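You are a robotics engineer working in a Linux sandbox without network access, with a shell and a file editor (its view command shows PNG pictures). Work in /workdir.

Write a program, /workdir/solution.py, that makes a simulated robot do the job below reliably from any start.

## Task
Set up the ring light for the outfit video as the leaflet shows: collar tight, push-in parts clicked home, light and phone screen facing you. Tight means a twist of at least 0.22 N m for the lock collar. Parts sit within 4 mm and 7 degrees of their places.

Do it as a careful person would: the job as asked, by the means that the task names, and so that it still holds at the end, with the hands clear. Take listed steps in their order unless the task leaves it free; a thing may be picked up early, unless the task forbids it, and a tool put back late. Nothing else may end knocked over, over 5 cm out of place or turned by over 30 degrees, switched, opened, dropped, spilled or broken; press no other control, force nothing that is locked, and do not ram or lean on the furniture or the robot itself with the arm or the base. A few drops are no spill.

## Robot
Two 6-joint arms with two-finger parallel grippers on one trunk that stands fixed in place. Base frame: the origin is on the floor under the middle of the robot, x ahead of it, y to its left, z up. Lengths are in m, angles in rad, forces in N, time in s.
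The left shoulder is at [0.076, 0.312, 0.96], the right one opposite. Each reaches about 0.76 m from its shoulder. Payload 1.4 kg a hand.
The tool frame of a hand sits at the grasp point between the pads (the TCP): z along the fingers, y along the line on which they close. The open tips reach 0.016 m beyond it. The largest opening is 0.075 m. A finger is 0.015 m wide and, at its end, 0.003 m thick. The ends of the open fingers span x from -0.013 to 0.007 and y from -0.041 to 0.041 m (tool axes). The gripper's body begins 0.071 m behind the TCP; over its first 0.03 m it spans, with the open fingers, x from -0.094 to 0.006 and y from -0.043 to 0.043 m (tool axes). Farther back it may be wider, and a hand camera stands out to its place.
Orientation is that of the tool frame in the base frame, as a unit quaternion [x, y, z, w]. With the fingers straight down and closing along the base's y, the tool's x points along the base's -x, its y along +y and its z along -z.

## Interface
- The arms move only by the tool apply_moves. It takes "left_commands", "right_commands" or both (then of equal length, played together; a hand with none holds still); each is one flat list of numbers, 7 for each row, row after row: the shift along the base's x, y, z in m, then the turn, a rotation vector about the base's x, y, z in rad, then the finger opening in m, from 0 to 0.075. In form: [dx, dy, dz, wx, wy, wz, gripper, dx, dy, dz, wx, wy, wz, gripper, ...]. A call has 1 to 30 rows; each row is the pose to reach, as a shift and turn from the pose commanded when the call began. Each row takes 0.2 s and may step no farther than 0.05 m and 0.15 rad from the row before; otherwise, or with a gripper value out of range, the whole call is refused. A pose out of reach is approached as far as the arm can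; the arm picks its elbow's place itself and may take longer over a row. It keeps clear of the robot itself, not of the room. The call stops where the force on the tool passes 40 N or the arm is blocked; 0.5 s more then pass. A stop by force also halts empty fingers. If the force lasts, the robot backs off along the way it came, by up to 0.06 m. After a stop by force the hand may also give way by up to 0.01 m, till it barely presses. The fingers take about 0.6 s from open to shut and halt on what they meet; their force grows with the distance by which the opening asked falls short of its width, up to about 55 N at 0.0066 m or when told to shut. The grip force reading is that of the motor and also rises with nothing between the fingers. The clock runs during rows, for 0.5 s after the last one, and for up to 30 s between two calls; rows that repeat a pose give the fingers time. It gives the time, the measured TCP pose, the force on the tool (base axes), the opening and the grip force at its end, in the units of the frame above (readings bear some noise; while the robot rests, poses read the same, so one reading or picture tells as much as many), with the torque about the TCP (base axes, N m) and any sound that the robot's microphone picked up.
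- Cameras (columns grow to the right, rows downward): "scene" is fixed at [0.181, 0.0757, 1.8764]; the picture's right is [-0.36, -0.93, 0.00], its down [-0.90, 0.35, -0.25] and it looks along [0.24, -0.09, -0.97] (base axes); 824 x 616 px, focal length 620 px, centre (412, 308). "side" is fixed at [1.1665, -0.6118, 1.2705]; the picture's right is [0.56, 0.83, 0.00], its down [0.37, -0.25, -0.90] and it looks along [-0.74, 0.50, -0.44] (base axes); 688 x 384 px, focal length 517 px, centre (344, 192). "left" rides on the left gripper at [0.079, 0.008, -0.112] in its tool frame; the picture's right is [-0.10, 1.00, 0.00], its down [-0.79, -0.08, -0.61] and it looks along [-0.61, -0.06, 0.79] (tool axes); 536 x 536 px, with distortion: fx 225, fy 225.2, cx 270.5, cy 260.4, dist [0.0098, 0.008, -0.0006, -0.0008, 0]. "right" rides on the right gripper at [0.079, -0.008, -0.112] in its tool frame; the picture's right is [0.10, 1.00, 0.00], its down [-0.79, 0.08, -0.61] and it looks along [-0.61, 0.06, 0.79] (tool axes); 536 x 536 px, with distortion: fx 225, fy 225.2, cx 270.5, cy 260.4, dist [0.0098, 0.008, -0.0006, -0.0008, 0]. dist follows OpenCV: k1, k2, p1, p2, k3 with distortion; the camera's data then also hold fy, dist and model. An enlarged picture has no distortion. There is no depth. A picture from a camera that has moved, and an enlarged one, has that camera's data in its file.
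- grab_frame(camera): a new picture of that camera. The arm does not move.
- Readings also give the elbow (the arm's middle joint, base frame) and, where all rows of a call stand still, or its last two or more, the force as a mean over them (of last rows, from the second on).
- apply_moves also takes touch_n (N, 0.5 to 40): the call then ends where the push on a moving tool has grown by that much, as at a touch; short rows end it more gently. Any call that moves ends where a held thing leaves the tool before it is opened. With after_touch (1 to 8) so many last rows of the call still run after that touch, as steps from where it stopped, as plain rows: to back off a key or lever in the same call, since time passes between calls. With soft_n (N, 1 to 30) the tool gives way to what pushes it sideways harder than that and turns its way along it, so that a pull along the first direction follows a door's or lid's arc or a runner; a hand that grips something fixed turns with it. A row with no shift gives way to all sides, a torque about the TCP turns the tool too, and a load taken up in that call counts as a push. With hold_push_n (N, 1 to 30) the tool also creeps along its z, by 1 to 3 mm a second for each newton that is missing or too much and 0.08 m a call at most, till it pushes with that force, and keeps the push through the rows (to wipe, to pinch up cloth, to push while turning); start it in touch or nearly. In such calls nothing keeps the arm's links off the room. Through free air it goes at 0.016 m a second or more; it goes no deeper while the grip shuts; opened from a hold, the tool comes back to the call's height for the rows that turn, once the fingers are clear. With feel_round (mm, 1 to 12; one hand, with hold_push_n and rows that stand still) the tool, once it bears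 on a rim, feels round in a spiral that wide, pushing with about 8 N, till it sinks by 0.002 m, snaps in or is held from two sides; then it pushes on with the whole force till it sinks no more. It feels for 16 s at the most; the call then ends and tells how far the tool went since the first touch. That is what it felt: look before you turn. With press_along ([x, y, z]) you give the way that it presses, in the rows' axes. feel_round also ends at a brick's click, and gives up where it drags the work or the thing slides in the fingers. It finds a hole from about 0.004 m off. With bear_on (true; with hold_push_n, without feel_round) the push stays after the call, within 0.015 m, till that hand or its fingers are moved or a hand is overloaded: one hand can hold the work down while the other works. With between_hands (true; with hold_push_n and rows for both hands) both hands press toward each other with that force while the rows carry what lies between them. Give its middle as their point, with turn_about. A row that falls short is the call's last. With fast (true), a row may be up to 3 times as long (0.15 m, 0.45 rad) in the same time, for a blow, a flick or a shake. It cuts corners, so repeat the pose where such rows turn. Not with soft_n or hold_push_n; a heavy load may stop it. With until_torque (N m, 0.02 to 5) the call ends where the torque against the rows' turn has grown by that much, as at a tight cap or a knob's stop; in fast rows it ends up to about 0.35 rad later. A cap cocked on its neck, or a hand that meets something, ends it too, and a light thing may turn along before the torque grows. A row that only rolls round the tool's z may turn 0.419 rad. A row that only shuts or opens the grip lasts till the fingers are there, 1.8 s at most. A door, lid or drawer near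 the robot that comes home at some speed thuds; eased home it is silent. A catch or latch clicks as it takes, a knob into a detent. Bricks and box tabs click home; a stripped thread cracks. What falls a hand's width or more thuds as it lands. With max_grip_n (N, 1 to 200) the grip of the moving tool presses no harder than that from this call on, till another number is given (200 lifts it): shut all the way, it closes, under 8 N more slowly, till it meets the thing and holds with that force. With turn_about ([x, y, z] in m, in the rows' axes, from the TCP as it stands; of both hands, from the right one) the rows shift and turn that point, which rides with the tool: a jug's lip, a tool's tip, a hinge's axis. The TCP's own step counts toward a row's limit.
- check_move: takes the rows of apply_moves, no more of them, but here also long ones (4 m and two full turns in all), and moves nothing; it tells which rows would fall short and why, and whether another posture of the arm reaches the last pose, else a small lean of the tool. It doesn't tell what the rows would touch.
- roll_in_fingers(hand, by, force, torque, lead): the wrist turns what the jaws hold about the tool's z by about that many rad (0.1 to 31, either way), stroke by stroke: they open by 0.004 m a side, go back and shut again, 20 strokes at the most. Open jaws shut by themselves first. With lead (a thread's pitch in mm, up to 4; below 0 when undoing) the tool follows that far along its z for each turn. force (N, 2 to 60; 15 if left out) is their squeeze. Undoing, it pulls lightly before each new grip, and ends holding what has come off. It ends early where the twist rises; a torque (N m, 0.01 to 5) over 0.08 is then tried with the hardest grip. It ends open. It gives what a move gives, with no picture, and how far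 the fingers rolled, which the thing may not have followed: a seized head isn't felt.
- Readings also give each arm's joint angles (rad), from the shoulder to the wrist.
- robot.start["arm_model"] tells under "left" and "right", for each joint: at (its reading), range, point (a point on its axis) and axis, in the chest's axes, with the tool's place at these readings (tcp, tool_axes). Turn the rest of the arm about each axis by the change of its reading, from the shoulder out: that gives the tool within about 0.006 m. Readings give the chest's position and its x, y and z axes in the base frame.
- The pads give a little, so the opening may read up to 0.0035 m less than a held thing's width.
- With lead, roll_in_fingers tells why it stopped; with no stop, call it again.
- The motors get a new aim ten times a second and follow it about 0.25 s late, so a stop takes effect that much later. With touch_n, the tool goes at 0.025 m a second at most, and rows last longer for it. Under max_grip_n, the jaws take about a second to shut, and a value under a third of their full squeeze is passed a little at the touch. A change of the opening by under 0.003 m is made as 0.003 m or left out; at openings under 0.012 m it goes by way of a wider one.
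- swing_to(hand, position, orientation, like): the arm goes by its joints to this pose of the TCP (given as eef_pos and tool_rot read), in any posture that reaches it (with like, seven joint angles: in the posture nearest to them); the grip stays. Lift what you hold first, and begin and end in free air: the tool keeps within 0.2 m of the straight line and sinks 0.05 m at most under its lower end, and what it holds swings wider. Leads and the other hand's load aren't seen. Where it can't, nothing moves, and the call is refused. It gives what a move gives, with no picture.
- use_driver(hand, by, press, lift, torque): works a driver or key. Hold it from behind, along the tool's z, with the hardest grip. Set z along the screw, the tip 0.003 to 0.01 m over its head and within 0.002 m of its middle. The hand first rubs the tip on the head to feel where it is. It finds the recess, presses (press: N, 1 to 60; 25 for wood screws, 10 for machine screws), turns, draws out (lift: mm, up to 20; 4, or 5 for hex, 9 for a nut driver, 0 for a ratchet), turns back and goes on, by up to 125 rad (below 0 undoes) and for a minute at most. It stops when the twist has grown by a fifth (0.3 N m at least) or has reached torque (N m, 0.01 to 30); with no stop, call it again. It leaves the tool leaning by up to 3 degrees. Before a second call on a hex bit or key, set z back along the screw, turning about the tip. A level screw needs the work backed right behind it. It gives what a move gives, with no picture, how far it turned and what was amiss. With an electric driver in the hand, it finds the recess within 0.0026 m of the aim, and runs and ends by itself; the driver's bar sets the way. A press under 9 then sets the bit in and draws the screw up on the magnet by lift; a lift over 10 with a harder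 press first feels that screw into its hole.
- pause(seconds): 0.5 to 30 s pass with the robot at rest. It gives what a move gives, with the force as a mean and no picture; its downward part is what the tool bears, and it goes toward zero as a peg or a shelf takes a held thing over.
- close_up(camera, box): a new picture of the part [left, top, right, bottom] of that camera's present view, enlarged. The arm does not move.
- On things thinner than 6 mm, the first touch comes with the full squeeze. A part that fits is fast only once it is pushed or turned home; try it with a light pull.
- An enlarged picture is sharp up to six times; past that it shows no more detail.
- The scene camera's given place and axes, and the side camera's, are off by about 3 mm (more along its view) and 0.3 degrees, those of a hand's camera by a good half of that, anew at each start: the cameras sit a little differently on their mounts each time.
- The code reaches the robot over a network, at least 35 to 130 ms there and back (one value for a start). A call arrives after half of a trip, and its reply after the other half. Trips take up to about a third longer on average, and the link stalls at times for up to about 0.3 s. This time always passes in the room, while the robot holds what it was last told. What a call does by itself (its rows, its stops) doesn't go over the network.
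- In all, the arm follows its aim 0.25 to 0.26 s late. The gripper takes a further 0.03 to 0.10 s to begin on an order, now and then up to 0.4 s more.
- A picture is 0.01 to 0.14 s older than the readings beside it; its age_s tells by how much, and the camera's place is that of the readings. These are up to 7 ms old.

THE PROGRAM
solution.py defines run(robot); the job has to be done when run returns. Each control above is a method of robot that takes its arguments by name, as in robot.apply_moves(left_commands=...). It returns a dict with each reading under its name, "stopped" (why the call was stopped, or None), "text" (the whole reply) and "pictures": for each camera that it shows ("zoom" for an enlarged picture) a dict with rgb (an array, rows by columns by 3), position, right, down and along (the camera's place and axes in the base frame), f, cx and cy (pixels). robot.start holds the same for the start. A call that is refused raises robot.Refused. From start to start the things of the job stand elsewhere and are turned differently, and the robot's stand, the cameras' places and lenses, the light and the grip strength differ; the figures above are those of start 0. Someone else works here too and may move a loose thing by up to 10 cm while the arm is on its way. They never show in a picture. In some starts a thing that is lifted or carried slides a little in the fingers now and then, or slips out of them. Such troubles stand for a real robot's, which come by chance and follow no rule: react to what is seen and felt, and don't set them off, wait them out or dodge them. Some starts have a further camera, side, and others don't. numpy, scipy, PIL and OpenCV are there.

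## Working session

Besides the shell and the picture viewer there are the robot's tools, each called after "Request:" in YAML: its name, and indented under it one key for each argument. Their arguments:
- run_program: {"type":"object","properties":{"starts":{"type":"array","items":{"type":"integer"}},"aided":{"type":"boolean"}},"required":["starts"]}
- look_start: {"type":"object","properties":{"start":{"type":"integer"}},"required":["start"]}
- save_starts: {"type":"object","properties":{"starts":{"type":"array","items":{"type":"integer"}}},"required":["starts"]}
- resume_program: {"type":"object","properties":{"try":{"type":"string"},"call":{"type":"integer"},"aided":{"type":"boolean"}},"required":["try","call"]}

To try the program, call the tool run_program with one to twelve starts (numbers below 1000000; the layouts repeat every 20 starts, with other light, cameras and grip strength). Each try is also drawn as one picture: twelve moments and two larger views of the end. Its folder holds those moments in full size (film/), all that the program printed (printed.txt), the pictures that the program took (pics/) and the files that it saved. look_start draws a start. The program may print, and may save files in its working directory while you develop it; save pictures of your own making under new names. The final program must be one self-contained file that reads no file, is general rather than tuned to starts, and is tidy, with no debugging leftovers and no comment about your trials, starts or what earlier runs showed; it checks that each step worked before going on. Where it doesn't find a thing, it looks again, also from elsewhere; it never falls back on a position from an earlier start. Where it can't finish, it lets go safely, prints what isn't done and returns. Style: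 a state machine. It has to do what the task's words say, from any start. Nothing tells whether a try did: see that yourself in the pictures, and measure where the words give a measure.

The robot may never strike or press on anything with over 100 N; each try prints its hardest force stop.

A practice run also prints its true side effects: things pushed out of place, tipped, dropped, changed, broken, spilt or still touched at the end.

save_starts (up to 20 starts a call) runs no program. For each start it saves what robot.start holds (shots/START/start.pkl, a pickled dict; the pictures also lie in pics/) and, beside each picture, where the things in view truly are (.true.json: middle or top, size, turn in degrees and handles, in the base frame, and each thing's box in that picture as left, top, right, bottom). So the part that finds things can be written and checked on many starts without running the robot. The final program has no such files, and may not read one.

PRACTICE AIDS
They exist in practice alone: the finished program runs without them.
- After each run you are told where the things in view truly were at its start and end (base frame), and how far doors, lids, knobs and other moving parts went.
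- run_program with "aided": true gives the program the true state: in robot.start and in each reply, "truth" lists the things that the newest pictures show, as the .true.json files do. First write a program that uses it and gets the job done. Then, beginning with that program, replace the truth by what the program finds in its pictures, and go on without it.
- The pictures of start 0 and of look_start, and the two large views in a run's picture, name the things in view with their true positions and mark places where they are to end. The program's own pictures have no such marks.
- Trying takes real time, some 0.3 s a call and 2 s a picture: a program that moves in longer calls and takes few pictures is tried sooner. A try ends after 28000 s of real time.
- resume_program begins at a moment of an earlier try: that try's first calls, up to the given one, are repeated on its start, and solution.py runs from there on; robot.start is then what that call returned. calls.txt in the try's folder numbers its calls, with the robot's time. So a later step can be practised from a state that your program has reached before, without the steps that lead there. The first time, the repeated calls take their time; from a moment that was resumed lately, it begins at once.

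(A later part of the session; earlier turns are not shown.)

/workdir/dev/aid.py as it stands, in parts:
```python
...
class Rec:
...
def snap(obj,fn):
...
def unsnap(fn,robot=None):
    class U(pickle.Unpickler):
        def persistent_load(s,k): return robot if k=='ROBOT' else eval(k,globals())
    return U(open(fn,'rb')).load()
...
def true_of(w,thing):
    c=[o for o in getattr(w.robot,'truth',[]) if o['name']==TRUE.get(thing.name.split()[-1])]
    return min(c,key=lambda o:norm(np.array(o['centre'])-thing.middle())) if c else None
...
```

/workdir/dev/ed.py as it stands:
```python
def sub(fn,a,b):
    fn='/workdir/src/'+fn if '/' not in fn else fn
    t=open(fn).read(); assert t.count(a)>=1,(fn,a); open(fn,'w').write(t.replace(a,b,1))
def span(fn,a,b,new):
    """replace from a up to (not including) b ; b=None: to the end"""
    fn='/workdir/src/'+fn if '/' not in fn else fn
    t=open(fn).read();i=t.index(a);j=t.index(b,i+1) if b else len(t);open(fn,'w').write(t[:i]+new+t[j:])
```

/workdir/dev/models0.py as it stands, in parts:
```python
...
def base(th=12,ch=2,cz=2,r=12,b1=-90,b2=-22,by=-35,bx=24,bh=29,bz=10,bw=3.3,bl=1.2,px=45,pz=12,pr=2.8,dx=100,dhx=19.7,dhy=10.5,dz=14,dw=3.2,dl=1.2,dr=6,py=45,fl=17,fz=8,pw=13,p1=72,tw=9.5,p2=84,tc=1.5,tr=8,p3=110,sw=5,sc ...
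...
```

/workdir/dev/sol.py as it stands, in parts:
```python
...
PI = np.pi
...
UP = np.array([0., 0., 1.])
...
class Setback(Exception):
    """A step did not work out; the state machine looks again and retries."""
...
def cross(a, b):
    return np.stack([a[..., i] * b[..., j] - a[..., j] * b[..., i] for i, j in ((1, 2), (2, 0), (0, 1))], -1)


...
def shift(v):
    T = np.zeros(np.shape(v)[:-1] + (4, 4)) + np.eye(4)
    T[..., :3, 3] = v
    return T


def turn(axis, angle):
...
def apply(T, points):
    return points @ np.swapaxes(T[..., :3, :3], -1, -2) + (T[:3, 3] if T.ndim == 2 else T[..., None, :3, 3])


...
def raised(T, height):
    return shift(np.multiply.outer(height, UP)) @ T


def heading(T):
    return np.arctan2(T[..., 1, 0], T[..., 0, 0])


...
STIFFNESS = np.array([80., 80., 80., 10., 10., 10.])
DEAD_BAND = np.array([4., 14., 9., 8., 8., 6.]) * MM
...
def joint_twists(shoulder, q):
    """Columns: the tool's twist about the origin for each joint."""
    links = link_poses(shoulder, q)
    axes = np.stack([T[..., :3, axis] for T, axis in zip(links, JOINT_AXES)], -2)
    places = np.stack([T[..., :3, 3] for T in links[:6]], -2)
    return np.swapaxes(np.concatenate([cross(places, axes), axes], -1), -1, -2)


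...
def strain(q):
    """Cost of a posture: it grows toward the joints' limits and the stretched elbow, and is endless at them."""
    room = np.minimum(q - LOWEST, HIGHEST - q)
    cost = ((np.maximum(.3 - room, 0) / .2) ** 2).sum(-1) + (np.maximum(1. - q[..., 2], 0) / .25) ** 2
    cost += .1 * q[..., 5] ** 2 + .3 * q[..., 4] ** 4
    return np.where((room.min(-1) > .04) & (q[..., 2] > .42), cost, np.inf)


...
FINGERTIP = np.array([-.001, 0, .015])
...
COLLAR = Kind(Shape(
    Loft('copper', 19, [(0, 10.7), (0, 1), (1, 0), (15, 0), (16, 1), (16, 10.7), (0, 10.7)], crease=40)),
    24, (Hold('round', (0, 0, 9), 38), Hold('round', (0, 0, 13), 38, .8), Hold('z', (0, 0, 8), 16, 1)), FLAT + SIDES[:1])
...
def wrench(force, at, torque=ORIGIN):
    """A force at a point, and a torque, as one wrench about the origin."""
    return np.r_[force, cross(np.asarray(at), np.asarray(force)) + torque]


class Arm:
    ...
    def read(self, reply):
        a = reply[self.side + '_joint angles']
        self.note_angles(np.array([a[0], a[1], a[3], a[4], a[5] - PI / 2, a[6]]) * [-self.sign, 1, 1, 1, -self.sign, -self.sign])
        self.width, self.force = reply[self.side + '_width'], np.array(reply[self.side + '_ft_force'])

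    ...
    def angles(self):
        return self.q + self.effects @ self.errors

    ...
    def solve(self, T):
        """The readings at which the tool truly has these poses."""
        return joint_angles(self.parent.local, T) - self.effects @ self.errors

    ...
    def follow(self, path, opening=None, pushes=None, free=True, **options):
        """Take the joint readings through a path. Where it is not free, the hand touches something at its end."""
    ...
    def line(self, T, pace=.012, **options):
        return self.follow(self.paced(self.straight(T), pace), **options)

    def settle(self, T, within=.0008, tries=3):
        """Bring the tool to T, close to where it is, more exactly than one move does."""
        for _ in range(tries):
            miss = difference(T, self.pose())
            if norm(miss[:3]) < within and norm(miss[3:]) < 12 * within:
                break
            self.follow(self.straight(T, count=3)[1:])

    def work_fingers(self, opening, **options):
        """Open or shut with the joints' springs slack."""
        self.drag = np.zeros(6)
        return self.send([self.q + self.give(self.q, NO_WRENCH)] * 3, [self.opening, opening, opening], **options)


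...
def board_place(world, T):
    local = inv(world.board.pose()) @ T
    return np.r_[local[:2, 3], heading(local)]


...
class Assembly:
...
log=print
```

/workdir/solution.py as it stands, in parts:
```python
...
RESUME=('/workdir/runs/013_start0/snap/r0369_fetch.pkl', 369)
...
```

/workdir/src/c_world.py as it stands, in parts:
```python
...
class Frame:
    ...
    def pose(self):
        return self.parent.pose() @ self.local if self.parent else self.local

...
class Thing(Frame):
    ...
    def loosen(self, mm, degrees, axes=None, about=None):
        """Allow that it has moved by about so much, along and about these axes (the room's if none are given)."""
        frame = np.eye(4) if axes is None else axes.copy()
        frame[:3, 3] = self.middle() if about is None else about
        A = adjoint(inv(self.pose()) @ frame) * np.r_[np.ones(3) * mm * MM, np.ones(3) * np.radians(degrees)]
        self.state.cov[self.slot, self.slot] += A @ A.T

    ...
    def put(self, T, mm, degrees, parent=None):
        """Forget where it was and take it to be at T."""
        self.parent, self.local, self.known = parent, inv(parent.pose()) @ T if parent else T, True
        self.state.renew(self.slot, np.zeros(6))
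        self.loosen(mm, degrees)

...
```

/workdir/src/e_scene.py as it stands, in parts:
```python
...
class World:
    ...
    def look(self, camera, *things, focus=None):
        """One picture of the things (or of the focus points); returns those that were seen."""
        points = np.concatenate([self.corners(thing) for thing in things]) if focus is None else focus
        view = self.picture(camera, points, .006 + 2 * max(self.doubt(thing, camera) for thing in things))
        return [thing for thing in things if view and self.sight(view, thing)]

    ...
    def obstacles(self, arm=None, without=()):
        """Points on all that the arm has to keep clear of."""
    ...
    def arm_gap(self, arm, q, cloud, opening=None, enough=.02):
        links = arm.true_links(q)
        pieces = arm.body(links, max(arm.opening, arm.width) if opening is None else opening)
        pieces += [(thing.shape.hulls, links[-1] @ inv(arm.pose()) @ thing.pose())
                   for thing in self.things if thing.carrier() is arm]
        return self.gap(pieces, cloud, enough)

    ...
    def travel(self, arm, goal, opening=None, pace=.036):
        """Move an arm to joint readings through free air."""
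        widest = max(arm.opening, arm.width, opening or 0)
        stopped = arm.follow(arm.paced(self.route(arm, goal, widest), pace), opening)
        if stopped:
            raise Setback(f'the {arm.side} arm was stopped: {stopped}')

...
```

```bash
cd /workdir/dev; cat aid.py x4.py x5.py build.py off.py t6.py l.sh
```

```text
from sol import *
import pickle,time,sys,os,traceback,io
np.set_printoptions(precision=2,suppress=True,linewidth=190)
TRUE={'base':'light stand base','battery':'battery pack','remote':'shutter remote','knob':'dimmer knob','collar':'lock collar','microphone':'microphone','windshield':'microphone windshield','cradle':'phone cradle','ring':'ring light','phone':'phone','crossbar':'crossbar','board':'beige felt board'}
LIVE=[None]
def log(*a):
    s=' '.join(str(x) for x in a)
    if LIVE[0] is None: print(s)
    else:
        with open('log.txt','a') as f: f.write(f'#{LIVE[0].n} {s}\n')
class Rec:
    def __init__(s,robot,n=0):
        s.robot=robot;s.start=robot.start;s.Refused=getattr(robot,'Refused',Exception);s.n=n;s.last=robot.start;s.truth=robot.start.get('truth',[]);s.moved=robot.start;LIVE[0]=s
    def __getattr__(s,name):
        if name.startswith('__') or name=='robot': raise AttributeError(name)
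        f=getattr(s.robot,name)
        def call(**kw):
            r=f(**kw);s.n+=1;s.last=r
            if r.get('truth'): s.truth=r['truth']
            if name!='close_up' and name!='grab_frame':
                s.moved=r
                with open('raw.txt','a') as g: g.write(f'#{s.n} {name} '+' | '.join(l for l in r['text'].split('\n') if not l.startswith(('truth','chest')))+'\n')
                extra=[l for l in r['text'].split('\n') if l and not l.startswith(('left','right','clock','chest','truth','stops so far'))]
                if extra: log('SAYS',extra)
            return r
        return call
def _names():
    N={}
    for k,v in globals().items():
        if isinstance(v,(type,Kind,Hulls)) and getattr(v,'__module__',None)==World.__module__: N[id(v)]=k
        if isinstance(v,Kind): N[id(v.shape)]=k+'.shape'
    return N
def snap(obj,fn):
    N=_names()
    class P(pickle.Pickler):
        def persistent_id(s,o):
            if isinstance(o,Rec): return 'ROBOT'
            if isinstance(o,np.ndarray) and o.dtype=='u1' and o.ndim==3: return 'np.zeros(%s,"u1")'%(o.shape,)
            return N.get(id(o))
    os.makedirs('snap',exist_ok=True)
    with open('snap/'+fn+'.pkl','wb') as f: P(f).dump(obj)
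def unsnap(fn,robot=None):
    class U(pickle.Unpickler):
        def persistent_load(s,k): return robot if k=='ROBOT' else eval(k,globals())
    return U(open(fn,'rb')).load()
def overlay(view,*fits,size=None):
    im=np.ascontiguousarray((255*(view.rgb/255.)**.7).astype('u1'))
    for f in fits:
        if isinstance(f,Outline): uv,sure=f.pixels,None
        elif f is None: continue
        else: uv,sure=view.project(apply(f.T,f.outline.points))[0],f.sure
        for i,u in enumerate(uv[::2]):
            c=(255,255,0) if sure is None else (0,255,0) if sure[2*i]>.4 else (255,0,255)
            cv2.circle(im,tuple(((u-.5)*16).astype(int)),13,c,-1,cv2.LINE_AA,4)
    return im
def true_of(w,thing):
    c=[o for o in getattr(w.robot,'truth',[]) if o['name']==TRUE.get(thing.name.split()[-1])]
    return min(c,key=lambda o:norm(np.array(o['centre'])-thing.middle())) if c else None
_sight=World.sight;_fit=World.fit
def _f(self,view,thing):
    self.lastfit=_fit(self,view,thing);return self.lastfit
def _s(self,view,thing,*a,**k):
    n=getattr(self.robot,'n',0);tag=f'{n:04d}_{thing.name.replace(" ","_")}'
    if LIVE[0]: snap((self,thing,view.camera,view.f,view.centre),'s'+tag)
    T0=thing.pose();C0=view.camera.pose();t=time.process_time();r=_sight(self,view,thing,*a,**k);f=self.__dict__.pop('lastfit')
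    o=true_of(self,thing);d=untwist(f.T@inv(T0),f.about) if f else np.zeros(6)
    log(' ',view.camera.name,thing.name,('ok ' if r else 'BAD')+(' q%.2f s%.0f n%d'%(f.quality,f.surprise,f.outline.count) if f else ''),'moved',(d[:3]*1e3).round(1),'%.1fdeg'%np.degrees(norm(d[3:])),
          *(('err',((thing.middle()-o['centre'])*1e3).round(1)) if o else ()),'cpu%.1f'%(time.process_time()-t))
    if LIVE[0]:
        os.makedirs('fit',exist_ok=True);T=view.T;view.T=C0
        im=overlay(view,*([f] if r else [Outline(view,thing.shape,T0),f]));view.T=T
        cv2.putText(im,f'#{n} {view.camera.name} {thing.name} '+('%.2f'%f.quality if f else ''),(4,20),0,.7,(255,255,0),2);cv2.imwrite(f'fit/{tag}.jpg',im[:,:,::-1],[cv2.IMWRITE_JPEG_QUALITY,85])
    return r
World.sight=_s;World.fit=_f
_follow=Arm.follow
def _fo(self,path,opening=None,pushes=None,free=True,**o):
    before=(self.q.copy(),self.aim.copy(),self.drag.copy());r=_follow(self,path,opening,pushes,free,**o)
    if LIVE[0]:
        with open('moves.pkl','ab') as f: pickle.dump((LIVE[0].n,self.side,free and not r,*before,np.array(path),self.q.copy(),self.drag.copy()),f)
    d=difference(self.true_links(path[-1])[-1],self.pose())
    log('  move',self.side,len(path),sys._getframe(1).f_code.co_name,sys._getframe(2).f_code.co_name,'at',(self.pose()[:3,3]*1e3).round(),'short',(d[:3]*1e3).round(1),'%.1fdeg'%np.degrees(norm(d[3:])),'F',self.force.round(),'w%.1f'%(self.width*1e3),*(('push',pushes[-1][:3].round()) if pushes is not None else ()),*((o,) if o else ()));return r
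Arm.follow=_fo
_plan=Planner.plan
def _p(self,*a,**k):
    t=time.process_time()
    try: leg=_plan(self,*a,**k)
    except Setback: log('PLAN',self.thing.name,'none cpu%.1f'%(time.process_time()-t));raise
    T=self.thing.pose()@leg.grip;G=self.poses[self.chain[-1][2]]@self.grips[self.chain[-1][1]%len(self.grips)]
    log('PLAN',self.thing.name,leg.arm.side,'legs',len(self.chain),'price %.1f'%self.price(self.chain),'w',leg.width,'tilt %.0f -> %.0f'%tuple(np.degrees(np.arccos(np.clip([-T[2,2],-G[2,2]],-1,1)))),'cpu%.1f'%(time.process_time()-t));return leg
Planner.plan=_p
KINDS={'base':BASE,'battery':BATTERY,'remote':REMOTE,'knob':KNOB,'collar':COLLAR,'microphone':MICROPHONE,'windshield':WINDSHIELD,'cradle':CRADLE,'ring':RING,'phone':PHONE,'crossbar':CROSSBAR}
def seed(robot):
    """world with things found from the truth's rough places"""
    w=World(Rec(robot));tr=list(robot.start['truth'])
    for a in w.arms: a.follow(a.paced(np.linspace(a.q,a.home,12),.036))
    w.robot.grab_frame(camera='scene');tr=w.robot.truth;T={}
    ph=[o for o in tr if o['name']=='phone'][0]
    w.board.put(shift([*ph['centre'][:2],.729])@turn(2,np.radians(ph['yaw']))@shift([.345,.02,0]),[2,2,.5],[.05,.05,.5])
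    B=w.board.pose();w.fixtures.append(Hulls(apply(B,np.array([(x,y,z) for x in(-.22,.2) for y,z in((.215,0),(.32,.26),(.34,.26),(.34,0))]))).cloud)
    for o in tr:
        if o['name']=='floral shorts': w.fixtures.append(Hulls(np.array([[*c[:2],z] for c in o['corners']+o['own_corners'] for z in(.72,o['top_z'])])).cloud)
        n=[k for k,v in TRUE.items() if v==o['name'] and k!='board']
        if not n: continue
        n=n[0];k=KINDS[n];name='second battery' if n in T else n;t=T[name]=w.add(name,k);c=np.array(o['centre'])
        t.put(shift(c)@turn(2,np.radians(o['yaw']))@shift(-k.shape.middle),2,2 if o['tilt']<2 else 8)
        if o['tilt']>8:
            v=w.picture(w.scene,c+box(*[(-1,1)]*3)*k.shape.radius*1e3);t.put(recognise(w,v,k,c,.006,[(1,0,0)] if o['tilt']>60 and k.round else None)[0].T,3,6)
    for t in T.values(): w.look(w.scene,t)
    return w,T
STOP=int(open('/workdir/dev/stop.txt').read())
def run(robot):
    if RESUME:
        A,name=unsnap(RESUME[0],Rec(robot,RESUME[1]));A.steps=Assembly(A.world,A.parts).steps
    else:
        w,T=seed(robot);Hands(w).calibrate(T['base']);A=Assembly(w,T);name='choose'
    state=getattr(A,name);w=A.world
    while state and A.done<STOP:
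        if state.__name__!='choose': snap((A,state.__name__),'r%04d_%s'%(w.robot.n,state.__name__));log('STATE',state.__name__,A.done,'t',w.robot.moved.get('clock'))
        try: state=state()
        except Setback as e: log('SETBACK',e);print('SETBACK',e);return
    snap((A,'choose'),'r%04d_end'%w.robot.n)
def run(robot):
    A,name=unsnap(RESUME[0],Rec(robot,RESUME[1]));A.steps=Assembly(A.world,A.parts).steps;w=A.world;H=A.hands
    c=A.parts['collar'];c.loosen(5,1);w.look(w.scene,c)
    state=A.fetch
    while A.done<6:
        if state.__name__!='choose': log('STATE',state.__name__)
        state=state()
    snap((A,'screw'),'r%04d_screw'%w.robot.n)
    arm=w.right;base=A.base
    G=shift([0,0,.014])@turn(2,np.arange(24)*PI/12)@turn(1,PI);c.local=shift(c.local[:3,3]);q=arm.solve(c.pose()@G);k=(strain(q)+abs(q[:,5])).argmin();log(q[k])
    w.travel(arm,arm.solve(raised(c.pose()@G[k],.05)),.046)
    for n in range(5):
        c.loosen([.5,.5,2],2);base.loosen(1,1);w.look(arm.camera,base,c);log('COLLAR',c.local[:3,3]*1e3,c.local[:3,2],'base',board_place(w,base.pose())*1e3)
        c.spin_toward(base.pose()[:3,0]);T=shift(c.pose()[:3,3])@turn(2,heading(base.pose()))@G[k]
        arm.line(T,.008);arm.settle(T)
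        r=w.robot.roll_in_fingers(hand='right',by=6.28,lead=2.,torque=.3);w.note(r);arm.aim=arm.q.copy();arm.opening=min(arm.width,OPEN);arm.adrift=True
        log('after',difference(T,arm.pose())*1e3)
        arm.line(raised(arm.pose(),.015))
    c.loosen([.5,.5,2],2);base.loosen(1,1);w.look(arm.camera,base,c);log('COLLAR',c.local[:3,3]*1e3,c.local[:3,2])
"""join src/*.py -> dev/sol.py ; with an argument also write solution.py (final, or src + aid + dev/<name>.py); build.py xN RUN CALL: resume from that snapshot"""
import glob,sys
t='\n\n'.join(open(f).read() for f in sorted(glob.glob('/workdir/src/*.py')))
open('/workdir/dev/sol.py','w').write(t+'\nlog=print\n')
if len(sys.argv)>1:
    if sys.argv[1]=='final': open('/workdir/solution.py','w').write(t)
    else:
        strip=lambda s:''.join(l for l in s.splitlines(True) if not l.startswith(('from sol import','from aid import')))
        res=None
        if len(sys.argv)>3: res=(glob.glob(f'/workdir/runs/{sys.argv[2]}*/snap/r{int(sys.argv[3]):04d}*')[0],int(sys.argv[3]));print(res)
        open('/workdir/solution.py','w').write(t+'\n\n'+strip(open('/workdir/dev/aid.py').read())+f'\n\nRESUME={res!r}\n'+strip(open(f'/workdir/dev/{sys.argv[1]}.py').read()))
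"""offline world from the truth files (no robot)"""
from aid import *
import json
class Stub:
    def __init__(s,n): s.start=pickle.load(open(f'/workdir/shots/{n}/start.pkl','rb'));s.n=0
def truths(n):
    out=[]
    for cam in ('scene','side','left','right'):
        fn=f'/workdir/shots/{n}/pics/000_{cam}.true.json'
        if os.path.exists(fn): out+=[o for o in json.load(open(fn))['things'] if not any(o['name']==p['name'] and norm(np.subtract(o['centre'],p['centre']))<.01 for p in out)]
    return out
def offline(n):
    w=World(Stub(n));tr=truths(n);T={}
    for a in w.arms: a.note_angles(a.home.copy())
    b=[o for o in tr if o['name'] in('phone','ring light')][0];w.board.put(shift([*b['centre'][:2],.729])@turn(2,np.radians(b['yaw']))@shift([.345,.02,0] if b['name']=='phone' else [.3,-.1,0]),1,.1);B=w.board.pose()
    if not any(o['name']=='leaflet' for o in tr): tr.append(dict(name='leaflet',centre=apply(B,np.array([-.02,.3,0])),yaw=b['yaw']))
    for o in tr:
        if o['name']=='floral shorts': w.fixtures.append(Hulls(np.array([[*c[:2],z] for c in o['corners']+o['own_corners'] for z in(.72,o['top_z'])])).cloud)
        if o['name']=='leaflet': w.fixtures.append(Hulls(apply(shift([*o['centre'][:2],.72])@turn(2,np.radians(o['yaw'])),np.array([(x,y,z) for x in(-.2,.2) for y,z in((-.085,0),(.02,.26),(.04,.26),(.085,0))]))).cloud)
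        m=[k for k,v in TRUE.items() if v==o['name'] and k!='board']
        if not m: continue
        m=m[0];k=KINDS[m];name='second battery' if m in T else m;t=T[name]=w.add(name,k);R=turn(2,np.radians(o['yaw']))
        if o['tilt']>50: R=R@turn(0,PI/2)
        t.put(shift(o['centre'])@R@shift(-k.shape.middle),1,1)
    for name,p in (('ring',(-.3,.1,0)),('phone',(-.345,-.02,0)),('cradle',(-.215,-.02,0))):
        if name not in T: T[name]=w.add(name,KINDS[name]);T[name].put(B@shift(p),1,1)
    return w,T
from off import *
import glob
def load(run,pat): return unsnap(sorted(glob.glob(f'/workdir/runs/{run}*/snap/{pat}*'))[0])
if __name__=='__main__':
    for n in ('s0044','s0046','s0064','s0066'):
        w=load('012_start1',n)[0];print(n,w.right.q,w.left.q)
    A,_=load('012_start0','r0302');w=A.world;p=A.part;seat=A.seat
    P=Planner(w,p,seat.pose()@p.kind.symmetries,seat.depth+.03);print(p.pose(),(inv(w.board.pose())@p.pose())[:3,3],np.isfinite(P.costs).sum(1),len(P.grips))
    for c in np.flatnonzero(np.isfinite(P.costs[0])): P.check(0,c)
    print(np.isfinite(P.costs[0]).sum(),P.costs[0].min())
    for c in np.flatnonzero(np.isfinite(P.costs[1])): P.check(1,c)
    print(np.isfinite(P.costs[1]).sum(),P.costs[1].min())
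def moves(run):
    f=open(glob.glob(f'/workdir/runs/{run}*/moves.pkl')[0],'rb');L=[]
    while True:
        try: L.append(pickle.load(f))
        except EOFError: return L
#!/bin/bash
# l.sh RUN [from [to]] : log lines ; without from: only the headlines
f=$(ls -d /workdir/runs/$1* | head -1)/log.txt
if [ -z "$2" ]; then grep -v -E '^#[0-9]+   (move|left|right|scene) ' $f | cut -c1-170; grep BAD $f | cut -c1-120; else awk -v a=$2 -v b=${3:-99999} '{n=substr($1,2)+0; if(n>=a&&n<=b)print}' $f | sed -E 's/ +/ /g' | cut -c1-175; fi
```

```bash
cd /workdir/dev; ./l.sh 014 382 420 | cut -c1-150; grep -E '^#(409|418|428)' ../runs/014*/raw.txt | tr '|' '\n' | grep -v left | grep -v elbow
```

```text
#382 right collar ok q0.71 s0 n360 moved [-0.2 0.3 0.4] 0.4deg err [ 2. 1. -0.1] cpu0.1
#382 STATE insert
#383 move right 21 travel line_up at [ 468. -152. 917.] short [ 1. 2.8 -3.4] 0.4deg F [6. 1. 0.] w36.6
#384 right base ok q0.66 s0 n224 moved [-0.3 0.8 0.7] 0.2deg err [0.8 0.6 0.8] cpu0.2
#384 right collar ok q0.64 s0 n181 moved [ 0.2 -0. -0.1] 0.3deg err [ 1.1 0.5 -1.7] cpu0.1
#385 move right 6 line line_up at [ 469. -147. 895.] short [-1. -0.6 -1.5] 0.2deg F [ 0. -0. 1.] w36.6
#386 move right 2 settle line_up at [ 468. -148. 891.] short [0.5 0.4 1.6] 0.1deg F [ 0. -0. 2.] w36.6
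#387 right base ok q0.51 s0 n215 moved [ 0.1 -0.1 0.3] 0.1deg err [0.8 0.6 0.8] cpu0.1
#387 right collar ok q0.71 s0 n379 moved [-0.3 -0.1 0.2] 0.1deg err [ 1.3 0.5 -1.5] cpu0.0
#388 scene base ok q0.59 s0 n60 moved [ 0.2 -0. 0.1] 0.1deg err [1. 0.6 0.8] cpu0.1
#388 scene collar BAD moved [0. 0. 0.] 0.0deg err [ 1.5 0.5 -1.4] cpu0.0
#389 move right 3 line line_up at [ 469. -148. 888.] short [-0.4 -0.1 -1.4] 0.1deg F [ 0. -1. 0.] w36.6
#390 move right 2 settle line_up at [ 469. -148. 888.] short [-0.7 -0.2 -0.8] 0.2deg F [ 0. -1. 1.] w36.6
#391 right base ok q0.51 s0 n211 moved [-0.2 -0.1 0.1] 0.0deg err [1. 0.6 0.8] cpu0.1
#391 right collar ok q0.71 s0 n375 moved [ 0. 0. -0.] 0.0deg err [ 1.5 1. -1.6] cpu0.1
#392 scene base ok q0.60 s0 n55 moved [-0.1 0. 0.1] 0.1deg err [0.9 0.6 0.8] cpu0.1
#392 scene collar BAD moved [0. 0. 0.] 0.0deg err [ 1.4 1. -1.6] cpu0.0
#393 move right 2 settle line_up at [ 467. -148. 882.] short [1.1 0.5 3.6] 0.5deg F [-0. -2. 0.] w36.6
#394 move right 2 settle line_up at [ 469. -148. 885.] short [-0.8 -0.1 -0. ] 0.3deg F [-0. 0. -2.] w36.6
#395 move right 2 settle line_up at [ 469. -147. 887.] short [-1.2 -0.1 -0.9] 0.3deg F [ 2. 0. -0.] w36.6
#396 move right 11 line insert at [ 469. -147. 862.] short [ 0.7 1. -0.6] 0.2deg F [-3. 0. 1.] w36.6
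#397 move right 4 push insert at [ 468. -148. 849.] short [ 0.8 1. 12.4] 0.5deg F [-1. -0. 1.] w36.6 push [-0. -0. -7.]
#398 move right 3 push insert at [ 468. -149. 858.] short [0.5 1.4 2.2] 0.5deg F [-4. -1. -2.] w36.6 push [-0. -0. -1.]
#399 right base ok q0.69 s0 n268 moved [-0.1 -0.4 0. ] 0.2deg err [0.9 0.6 0.8] cpu0.1
#399 right collar ok q0.59 s0 n138 moved [ 0.2 0.1 -0.1] 0.3deg err [ 1.4 0.4 -2.1] cpu0.1
#399 HEIGHT [-0.47 -0.19 -3.36 3.08 3.77 -2.92]
#401 move right 8 line let_go at [ 448. -154. 910.] short [1. 0.4 0.3] 0.1deg F [ 0. -1. -2.] w54.8
#401 STATE inspect
#402 right base ok q0.67 s0 n257 moved [-0.2 0.5 0. ] 0.1deg err [0.9 0.6 0.8] cpu0.3
#402 right collar ok q0.59 s11 n163 moved [-2.9 -0.7 -5. ] 1.5deg err [-2.8 -0.3 4.3] cpu0.1
#402 SEATED collar False [ 1.13 41.19 100.02] tilt [0.02 0.01 1. ]
#402 [ 0.36 0.92 1.03 1.21 -0.01 -0.12]
#403 move right 9 travel run at [ 467. -150. 896.] short [ 0. 0.5 -3.5] 0.3deg F [2. 1. 1.] w45.5
#404 right base ok q0.71 s0 n317 moved [-0.7 1.2 0.5] 0.2deg err [0.7 1. 1. ] cpu0.2
#404 right collar ok q0.70 s4 n234 moved [ 2.8 0.2 -2.7] 1.3deg err [-1.1 0.1 3.2] cpu0.1
#404 COLLAR [ 1.29 42.42 99.28] [-0.01 0.02 1. ] base [147.32 -80.72 -22.94]
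#405 move right 9 line run at [ 468. -148. 842.] short [ 0.1 -0.7 0.7] 0.2deg F [ 1. -0. 2.] w45.5
#406 move right 2 settle run at [ 466. -148. 841.] short [0.4 0.6 1. ] 0.6deg F [-1. 1. 0.] w45.5
#407 move right 2 settle run at [ 468. -149. 838.] short [-0.3 0.3 4.1] 0.2deg F [ 3. 2. -1.] w45.5
#408 move right 2 settle run at [ 467. -149. 843.] short [ 0.6 -0.1 -0.8] 0.2deg F [ 1. 0. -1.] w45.5
#409 SAYS ['fingers rolled: 2.217', 'strokes: 5', 'stopped: the arm has no room for the strokes']
#409 after [ -1.53 -2.59 3.63 -20.95 9.05 2068.28]
#410 move right 4 line run at [ 468. -147. 851.] short [1.1 0.7 2.7] 0.9deg F [-1. 0. -0.] w37.3
#411 right base ok q0.69 s1 n314 moved [-0.3 1.9 0.7] 0.5deg err [0.7 1.9 1.1] cpu0.1
#411 right collar ok q0.66 s4 n264 moved [ 1.9 1.5 -4.6] 0.6deg err [ 0.3 1.9 -1.1] cpu0.1
#411 COLLAR [ 0.24 44.03 94.7 ] [-0.01 0.01 1. ] base [146.13 -80.78 -21.09]
#414 SAYS ['stopped in row 25 (right hand): the held thing left the tool; the commanded pose is now the measured one']
#414 move right 89 line run at [ 470. -147. 848.] short [ -0.1 -1.7 -10.2] 6.2deg F [ 1. -0. -1.] w37.0
#415 move right 2 settle run at [ 470. -146. 840.] short [-1. -1. -2.1] 0.5deg F [ 0. -0. 0.] w36.6
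#416 move right 2 settle run at [ 469. -147. 837.] short [-0.4 0.9 1. ] 0.2deg F [-2. 0. 2.] w36.6
#417 move right 2 settle run at [ 469. -147. 836.] short [0.1 0.2 1.5] 0.2deg F [-2. -0. -0.] w36.6
#418 SAYS ['fingers rolled: 1.92', 'strokes: 2', 'stopped: the grip shut on nothing']
#418 after [ 0.99 0.77 34.14 36.14 -3.1 2274.19]
#419 move right 4 line run at [ 467. -152. 808.] short [ 0.7 3.6 10.7] 0.8deg F [ 0. -0. -3.] w35.6
#420 right base ok q0.63 s0 n279 moved [ 0. -0.3 -0. ] 0.5deg err [0.8 1.8 1.1] cpu0.4
#420 right collar ok q0.70 s1 n266 moved [ 0.7 -0.3 0.2] 1.5deg err [ 0.8 1.5 -0.8] cpu0.0
#420 COLLAR [ 0.25 44.67 94.93] [0.01 0. 1. ] base [146.6 -80.66 -25.96]
#409 roll_in_fingers clock: 610.0 
 right_eef_pos: [0.4701, -0.15, 0.8393] 
 right_tool_rot: [0.714, 0.7, 0.001, -0.004] 
 right_ft_force: [3.5, 1.0, 0.6] 
 right_ft_torque: [-0.02, 0.01, 0.07] 
 right_width: 0.037 
 right_grasp_force: 13.0 
 right_joint angles: [0.25, 0.679, 0.0, 1.478, 0.984, 1.564, 1.84] 
 stops so far: 1 
 fingers rolled: 2.217 
 strokes: 5 
 stopped: the arm has no room for the strokes
#418 roll_in_fingers clock: 677.4 
 right_eef_pos: [0.4697, -0.1518, 0.8051] 
 right_tool_rot: [0.781, 0.624, -0.02, -0.012] 
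 right_ft_force: [1.3, 0.1, 1.4] 
 right_mean force: [0.91, 0.11, 2.05] 
 right_ft_torque: [-0.07, -0.08, 0.07] 
 right_width: 0.035 
 right_grasp_force: 10.6 
 right_joint angles: [0.255, 0.738, 0.0, 1.522, 0.929, 1.564, 2.049] 
 stops so far: 1 
 fingers rolled: 1.92 
 strokes: 2 
 stopped: the grip shut on nothing
#428 roll_in_fingers clock: 749.4 
 right_eef_pos: [0.4538, -0.1599, 0.7933] 
 right_tool_rot: [0.074, 0.997, 0.014, -0.014] 
 right_ft_force: [-1.7, -0.4, -0.5] 
 right_mean force: [-1.6, -0.29, 0.03] 
 right_ft_torque: [0.03, -0.02, 0.06] 
 right_width: 0.0746 
 right_grasp_force: 0.1 
 right_joint angles: [0.283, 0.895, 0.0, 1.292, 0.969, 1.534, 0.433] 
 stops so far: 1 
 fingers rolled: 0.122 
 strokes: 2 
 stopped: the twist at the wrist rose to the torque asked for
```

```bash
cd /workdir; ls runs/014*/ runs/014*/fit; cd dev; cat m.py; python m.py 014 402_collar 404_collar 411_collar 420_collar 430_collar 444_collar
```

```text
runs/014_start0/:
calls.txt
film
film.png
fit
log.txt
moves.pkl
pics
printed.txt
raw.txt
snap
solution.py

runs/014_start0/fit:
0370_collar.jpg
0373_collar.jpg
0375_collar.jpg
0382_collar.jpg
0384_base.jpg
0384_collar.jpg
0387_base.jpg
0387_collar.jpg
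0388_base.jpg
0388_collar.jpg
0391_base.jpg
0391_collar.jpg
0392_base.jpg
0392_collar.jpg
0399_base.jpg
0399_collar.jpg
0402_base.jpg
0402_collar.jpg
0404_base.jpg
0404_collar.jpg
0411_base.jpg
0411_collar.jpg
0420_base.jpg
0420_collar.jpg
0430_base.jpg
0430_collar.jpg
0437_base.jpg
0437_collar.jpg
0444_base.jpg
0444_collar.jpg
"""m.py RUN n1 n2_name ... : montage of fit overlays"""
import sys,glob,cv2,numpy as np
from mont import montage
run=glob.glob(f'/workdir/runs/{sys.argv[1]}*')[0];F=[]
for a in sys.argv[2:]:
    n,_,name=a.partition('_');F+=sorted(glob.glob(f'{run}/fit/{int(n):04d}_*{name}*'))
cols=2 if len(F)<=4 else 3 if len(F)<=9 else 4
montage([cv2.imread(f)[:,:,::-1] for f in F],'/workdir/v/a.jpg',cols,536 if cols<4 else 400)
```

View /workdir/v/a.jpg

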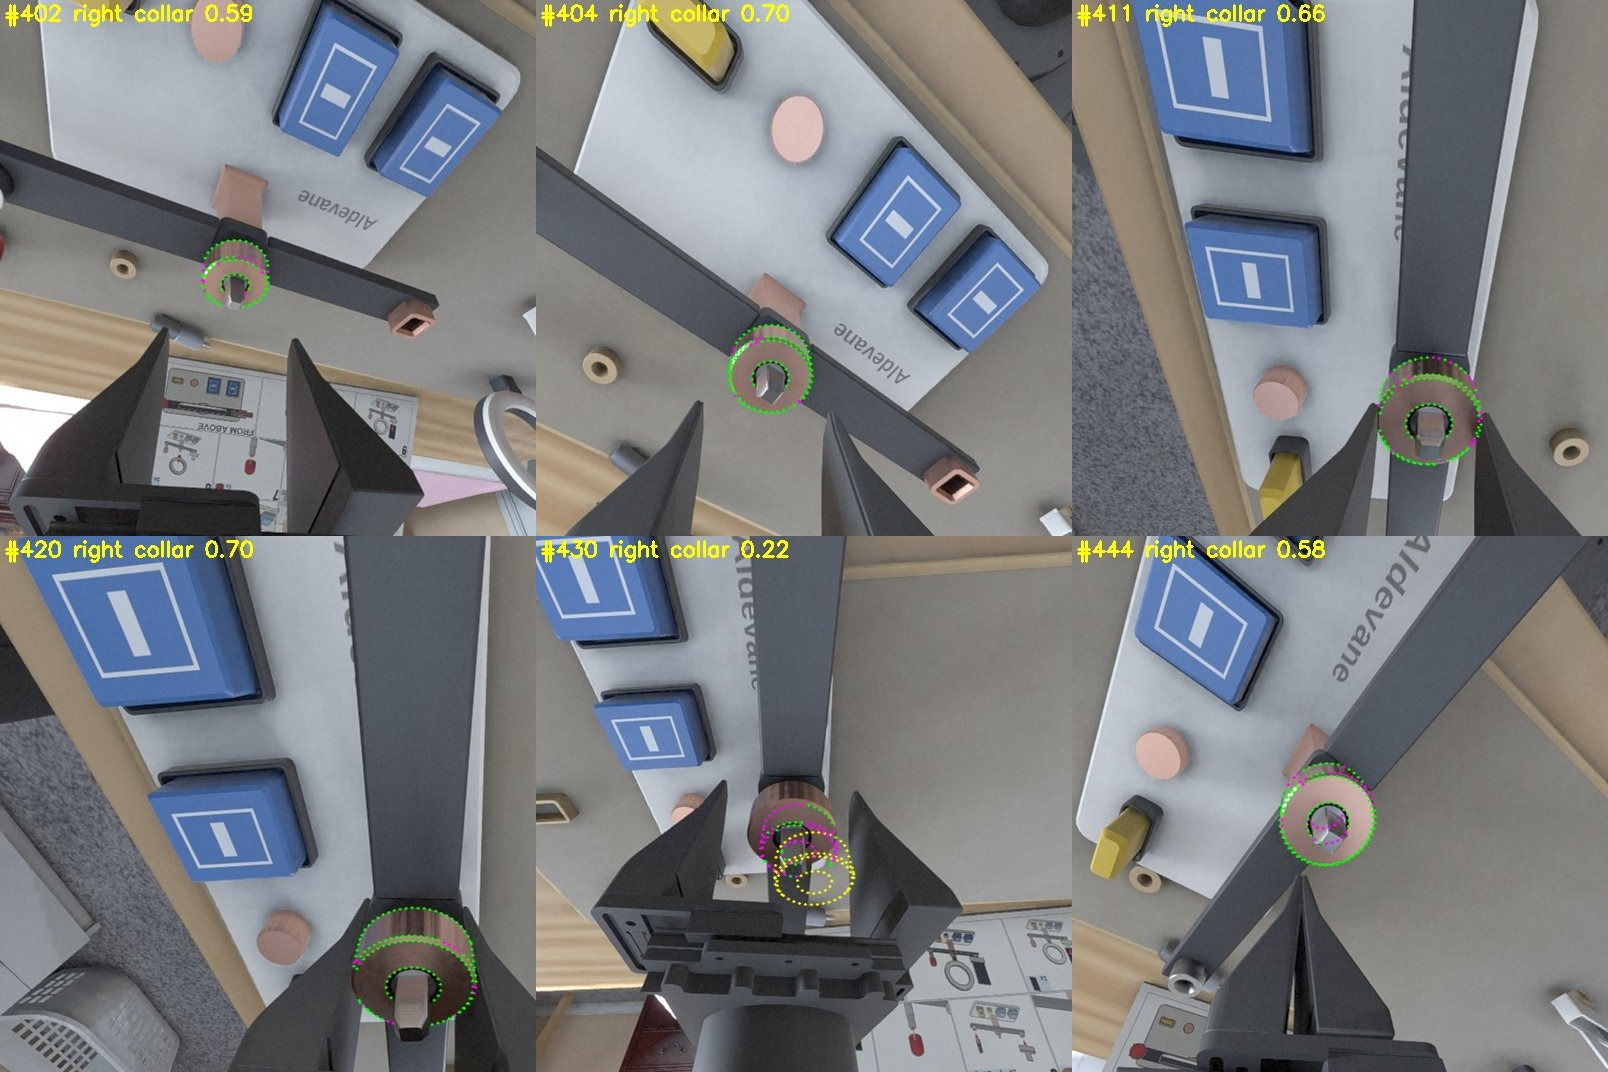

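```bash
cd /workdir/dev
cat > ../src/j_screw.py <<'E'
# ---------------------------------------------------------------------------------------------------------------------
# Screwing the collar down, stroke by stroke

STROKE_STEP = PI / 24
LONGEST_STROKE = 20


def collar_grips(yaws, tilt):
    """Tool poses about the collar's foot that keep the fingertips above the crossbar."""
    return shift((.0065 + .007 * abs(np.sin(tilt))) * UP) @ turn(2, yaws) @ turn(1, PI - tilt) @ shift(-FINGERTIP)


def plan_stroke(world, foot):
    """The arm, lean and yaws of a long and easy clockwise stroke round a point."""
    yaws, offers = np.arange(3 * PI / 2, -3 * PI / 2, -STROKE_STEP), []
    for arm, tilt in itertools.product(world.arms, np.radians([0, 10, 20, 30])):
        tools = shift(foot) @ collar_grips(yaws, tilt)
        strains = np.maximum(strain(arm.solve(tools)), strain(arm.solve(raised(tools, .02))))
        for count in range(4, LONGEST_STROKE + 1, 2):
            costs = np.lib.stride_tricks.sliding_window_view(strains, count + 1).max(1) + 40 / count + 4 * tilt
            offers += [(costs[k], arm, tilt, yaws[k:k + count + 1]) for k in np.argsort(costs)[:6] if np.isfinite(costs[k])]
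    clouds = {arm: world.obstacles(without=[thing for thing in world.things if thing.kind is COLLAR]) for arm in world.arms}
    for _, arm, tilt, yaws in sorted(offers, key=lambda offer: offer[0]):
        if all(world.arm_gap(arm, q, clouds[arm], .05) > .003 for q in arm.solve(shift(foot) @ collar_grips(yaws[::2], tilt))):
            return arm, tilt, yaws
    raise Setback('no hand can turn the collar')


def twist_exerted(arm, foot):
    """The clockwise torque round a point that the joints' springs put on what the hand holds."""
    torques = STIFFNESS * (arm.aim - arm.q - DEAD_BAND * arm.drag)
    exerted = np.linalg.solve(joint_twists(arm.parent.local, arm.angles()).T, torques)
    log('   wrench', exerted[:3], 'their', arm.world.robot.moved[arm.side + '_ft_torque'])
    return -(exerted[3:] - cross(foot, exerted[:3]))[2]
E
cat > x6.py <<'E'
def run(robot):
    A,name=unsnap(RESUME[0],Rec(robot,RESUME[1]));A.steps=Assembly(A.world,A.parts).steps;w=A.world;H=A.hands
    c=A.parts['collar'];base=A.base
    c.put(base.pose()@shift([0,.045,.0955]),[.3,.3,1],.5,base)
    def foot(): return apply(base.pose(),np.array([0,.045,c.local[2,3]]))
    arm,tilt,yaws=plan_stroke(w,foot());log(arm.side,tilt,yaws[[0,-1]])
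    def tool(y): return shift(foot())@collar_grips(np.array(y),tilt)
    w.travel(arm,arm.solve(raised(tool(yaws[0]),.05)),.05)
    for n in range(16):
        c.loosen([.1,.1,1.],.3);base.loosen([.5,.5,.1],[.1,.1,.5]);w.look(arm.camera,base,c);o=true_of(w,c)
        log('COLLAR',n,c.local[:3,3]*1e3,'base',board_place(w,base.pose())*1e3,'TRUE',o and (o['centre'],o['yaw'],o['tilt']))
        snap((A,'screw'),'r%04d_stroke'%w.robot.n)
        arm.line(tool(yaws[0]),.008);arm.settle(tool(yaws[0]),.0015,2)
        arm.work_fingers(0.,max_grip_n=8.)
        tight=False
        for part in np.array_split(yaws[1:],5):
            path=arm.solve(tool(part))
            arm.follow(path,pushes=[wrench(-2*UP,foot())]*len(path),free=False)
            t=twist_exerted(arm,foot());log('TURN %.3f torque %.3f w %.1f'%(heading(arm.pose()@turn(1,PI)),t,arm.width*1e3),w.heard)
            if t>.2: tight=True;break
        arm.work_fingers(.05)
        if tight: break
        arm.follow(arm.solve(raised(tool(yaws[::-1]),.004)))
    c.loosen([.1,.1,1.],.3);w.look(arm.camera,base,c);o=true_of(w,c);log('COLLAR',c.local[:3,3]*1e3,'TRUE',o and (o['centre'],o['yaw'],o['tilt']))
    snap((A,'screw'),'r%04d_end'%w.robot.n)
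E
python build.py x6 014 402; grep -E '^ ?(401|402|403)' ../runs/014*/calls.txt | cut -c1-100
```

```text
('/workdir/runs/014_start0/snap/r0402_screw.pkl', 402)
401 567.5 s apply_moves
402 567.5 s close_up
403 570.4 s apply_moves
```

Request:
resume_program:
  try: "014_start0"
  call: 402
  aided: true

```text
start 0: the program ran to its end; ended at 588 s after 12 calls; force stops 0; side effects: none; picture: runs/015_start0/film.png
truly, at the start (base frame, m): light stand base middle [0.545, 0.0, 0.793], turned -90.0 degrees; shutter remote middle [0.517, -0.205, 0.755], turned 151.0 degrees; crossbar middle [0.411, 0.218, 0.749], turned -97.0 degrees; phone middle [0.485, 0.345, 0.8], turned -90.0 degrees; battery pack middle [0.351, -0.205, 0.742], turned -176.0 degrees; battery pack middle [0.424, -0.313, 0.742], turned 6.0 degrees; dimmer knob middle [0.473, -0.453, 0.729], turned 111.0 degrees; lock collar middle [0.576, -0.414, 0.737], turned 168.0 degrees; ring light middle [0.605, 0.3, 0.82], turned -90.0 degrees; phone cradle middle [0.486, 0.215, 0.768], turned -90.0 degrees; microphone middle [0.654, -0.147, 0.74], turned -107.0 degrees; microphone windshield middle [0.587, -0.35, 0.747], turned -20.0 degrees; floral shorts middle [0.459, 0.569, 0.754], its own corners (two of the hem, then the upper outer ends) [[0.449, 0.523, 0.721], [0.578, 0.532, 0.721], [0.578, 0.636, 0.725], [0.429, 0.662, 0.722]], the middle of its top edge [0.535, 0.589, 0.721], 18% lying open
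truly, at the end (base frame, m): light stand base middle [0.424, -0.148, 0.793], turned -91.0 degrees; shutter remote middle [0.386, -0.244, 0.771], turned -92.0 degrees; crossbar middle [0.468, -0.149, 0.817], turned -91.0 degrees; phone middle [0.481, 0.339, 0.8], turned -90.0 degrees; battery pack middle [0.39, -0.055, 0.759], turned -92.0 degrees; battery pack middle [0.389, -0.123, 0.759], turned 89.0 degrees; dimmer knob middle [0.387, -0.189, 0.755], turned 136.0 degrees; lock collar middle [0.469, -0.149, 0.832], turned 84.0 degrees; ring light middle [0.601, 0.293, 0.82], turned -90.0 degrees; phone cradle middle [0.481, 0.208, 0.768], turned -90.0 degrees; microphone middle [0.652, -0.155, 0.74], turned -17.0 degrees; microphone windshield middle [0.584, -0.356, 0.747], turned -7.0 degrees; beige felt board middle [0.499, -0.007, 0.731], turned -90.0 degrees; leaflet middle [0.805, 0.034, 0.853], turned -85.0 degrees; floral shorts middle [0.459, 0.569, 0.754], its own corners (two of the hem, then the upper outer ends) [[0.449, 0.523, 0.721], [0.578, 0.532, 0.721], [0.578, 0.636, 0.725], [0.429, 0.662, 0.722]], the middle of its top edge [0.535, 0.589, 0.721], 18% lying open
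```

```bash
cd /workdir/dev; ./l.sh 015 400 | cut -c1-150
```

```text
#402 right 0.0 [ 1.7 -0.92]
#403 move right 19 travel run at [ 472. -150. 901.] short [-1.6 -0. -5.2] 0.2deg F [-4. -2. 0.] w49.8
#404 right base ok q0.70 s0 n345 moved [ 0.3 0.9 -0.3] 0.3deg err [1. 0.7 0.8] cpu0.1
#404 right collar ok q0.73 s0 n244 moved [ 0. -0.1 -0. ] 0.2deg err [ 1. 0.8 -0.3] cpu0.0
#404 COLLAR 0 [ 0.04 45. 95.38] base [147.55 -79.98 -20.64] TRUE ([0.469, -0.149, 0.833], -137.0, 0)
#405 move right 9 line run at [ 471. -149. 848.] short [ 0.1 -1.2 -2.1] 0.2deg F [3. 2. 1.] w49.8
#406 move right 2 settle run at [ 470. -150. 846.] short [-0.4 1.7 0.6] 0.2deg F [3. 1. 1.] w49.8
#408 move right 4 run <module> at [ 467. -148. 844.] short [1. 1.5 1.4] 1.2deg F [-6. -3. 1.] w37.3 push [-0. -0. -2.]
#408 wrench [-2.42 -1.38 -2.02] their [0.03, 0.02, 0.07]
#408 TURN 1.198 torque 0.018 w 37.3 
#409 move right 4 run <module> at [ 467. -148. 844.] short [ 2.1 -0.5 2.2] 1.1deg F [-8. -4. 1.] w37.3 push [-0. -0. -2.]
#409 wrench [-4.29 -2.62 -2.22] their [0.01, -0.05, 0.07]
#409 TURN 0.667 torque 0.030 w 37.3 
#410 move right 4 run <module> at [ 468. -148. 844.] short [ 1.5 -0.8 1.8] 0.6deg F [7. 3. 1.] w37.3 push [-0. -0. -2.]
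#410 wrench [-0.16 -0.46 -1.49] their [0.0, 0.04, 0.09]
#410 TURN 0.139 torque 0.073 w 37.3 
#411 move right 4 run <module> at [ 468. -146. 844.] short [ 1.5 -1.3 2.4] 0.7deg F [5. 2. 0.] w37.3 push [-0. -0. -2.]
#411 wrench [-1.48 -1.04 -1.5 ] their [0.09, 0.01, 0.08]
#411 TURN -0.383 torque 0.122 w 37.3 
#412 move right 4 run <module> at [ 468. -146. 842.] short [ 1.4 -1.4 4.3] 1.1deg F [4. 2. 0.] w36.6 push [-0. -0. -2.]
#412 wrench [-7.09 -2.77 -1.82] their [0.04, 0.04, 0.06]
#412 TURN -0.901 torque 0.391 w 36.6 
#414 right base ok q0.71 s0 n285 moved [-0.2 1. 0.4] 0.2deg err [1. 0.8 0.8] cpu0.1
#414 right collar ok q0.69 s1 n247 moved [ 0. 0.2 -1.3] 0.6deg err [ 1. 1. -0.4] cpu0.0
#414 COLLAR [-0.09 44.95 94.34] TRUE ([0.469, -0.149, 0.832], 84.0, 0)
```

```bash
cd /workdir/dev; python - <<'E'
from ed import *
sub('j_screw.py',"""    torques = STIFFNESS * (arm.aim - arm.q - DEAD_BAND * arm.drag)
""","""    torques = STIFFNESS * (arm.aim - arm.q)
""")
sub('j_screw.py',"""    log('   wrench', exerted[:3], 'their', arm.world.robot.moved[arm.side + '_ft_torque'])
""","")
s=open('x6.py').read()
s=s.replace("[wrench(-2*UP,foot())]","[wrench(-0*UP,foot())]").replace("w.heard)","w.heard,'their',w.robot.moved['right_ft_torque'],'F',arm.force,true_of(w,c)['yaw'],true_of(w,c)['centre'][2],'z',arm.pose()[2,3]*1e3//1)").replace("if t>.2","if t>.3").replace("shift([0,.045,.0955])","shift([0,.045,.0945])")
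open('x6.py','w').write(s)
E
python build.py x6 015 414
```

```text
('/workdir/runs/015_start0/snap/r0414_end.pkl', 414)
```

Request:
resume_program:
  try: "015_start0"
  call: 414
  aided: true

```text
start 0: the program ran to its end; ended at 604 s after 10 calls; force stops 0; side effects: none; picture: runs/016_start0/film.png
truly, at the start (base frame, m): light stand base middle [0.545, 0.0, 0.793], turned -90.0 degrees; shutter remote middle [0.517, -0.205, 0.755], turned 151.0 degrees; crossbar middle [0.411, 0.218, 0.749], turned -97.0 degrees; phone middle [0.485, 0.345, 0.8], turned -90.0 degrees; battery pack middle [0.351, -0.205, 0.742], turned -176.0 degrees; battery pack middle [0.424, -0.313, 0.742], turned 6.0 degrees; dimmer knob middle [0.473, -0.453, 0.729], turned 111.0 degrees; lock collar middle [0.576, -0.414, 0.737], turned 168.0 degrees; ring light middle [0.605, 0.3, 0.82], turned -90.0 degrees; phone cradle middle [0.486, 0.215, 0.768], turned -90.0 degrees; microphone middle [0.654, -0.147, 0.74], turned -107.0 degrees; microphone windshield middle [0.587, -0.35, 0.747], turned -20.0 degrees; floral shorts middle [0.459, 0.569, 0.754], its own corners (two of the hem, then the upper outer ends) [[0.449, 0.523, 0.721], [0.578, 0.532, 0.721], [0.578, 0.636, 0.725], [0.429, 0.662, 0.722]], the middle of its top edge [0.535, 0.589, 0.721], 18% lying open
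truly, at the end (base frame, m): light stand base middle [0.424, -0.148, 0.793], turned -91.0 degrees; shutter remote middle [0.386, -0.244, 0.771], turned -92.0 degrees; crossbar middle [0.468, -0.149, 0.817], turned -91.0 degrees; phone middle [0.481, 0.339, 0.8], turned -90.0 degrees; battery pack middle [0.39, -0.055, 0.759], turned -92.0 degrees; battery pack middle [0.389, -0.123, 0.759], turned 89.0 degrees; dimmer knob middle [0.387, -0.189, 0.755], turned 136.0 degrees; lock collar middle [0.469, -0.149, 0.832], turned 54.0 degrees; ring light middle [0.601, 0.293, 0.82], turned -90.0 degrees; phone cradle middle [0.481, 0.208, 0.768], turned -90.0 degrees; microphone middle [0.652, -0.155, 0.74], turned -17.0 degrees; microphone windshield middle [0.584, -0.356, 0.747], turned -7.0 degrees; beige felt board middle [0.499, -0.007, 0.731], turned -90.0 degrees; leaflet middle [0.805, 0.034, 0.853], turned -85.0 degrees; floral shorts middle [0.459, 0.569, 0.754], its own corners (two of the hem, then the upper outer ends) [[0.449, 0.523, 0.721], [0.578, 0.532, 0.721], [0.578, 0.636, 0.725], [0.429, 0.662, 0.722]], the middle of its top edge [0.535, 0.589, 0.721], 18% lying open
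```

```bash
cd /workdir/dev; ./l.sh 016 | cut -c1-130
```

```text
#414 right 0.0 [ 1.7  -0.92]
#417 COLLAR 0 [ 0.03 44.98 94.73] base [147.32 -79.92 -20.52] TRUE ([0.469, -0.149, 0.832], 84.0, 0)
#422 TURN 1.183 torque 0.326 w 36.6  their [-0.03, 0.0, 0.11] F [-0.5  1.  -0.7] 54.0 0.832 z 843.0
#424 COLLAR [ 0.14 45.   94.41] TRUE ([0.469, -0.149, 0.832], 54.0, 0)
```

```bash
cd /workdir/dev; python - <<'E'
from ed import *
s=open('x6.py').read()
s=s.replace("if t>.3","if w.robot.moved['right_ft_torque'][2]>.2")
open('x6.py','w').write(s)
E
python build.py x6 016 424
```

```text
('/workdir/runs/016_start0/snap/r0424_end.pkl', 424)
```

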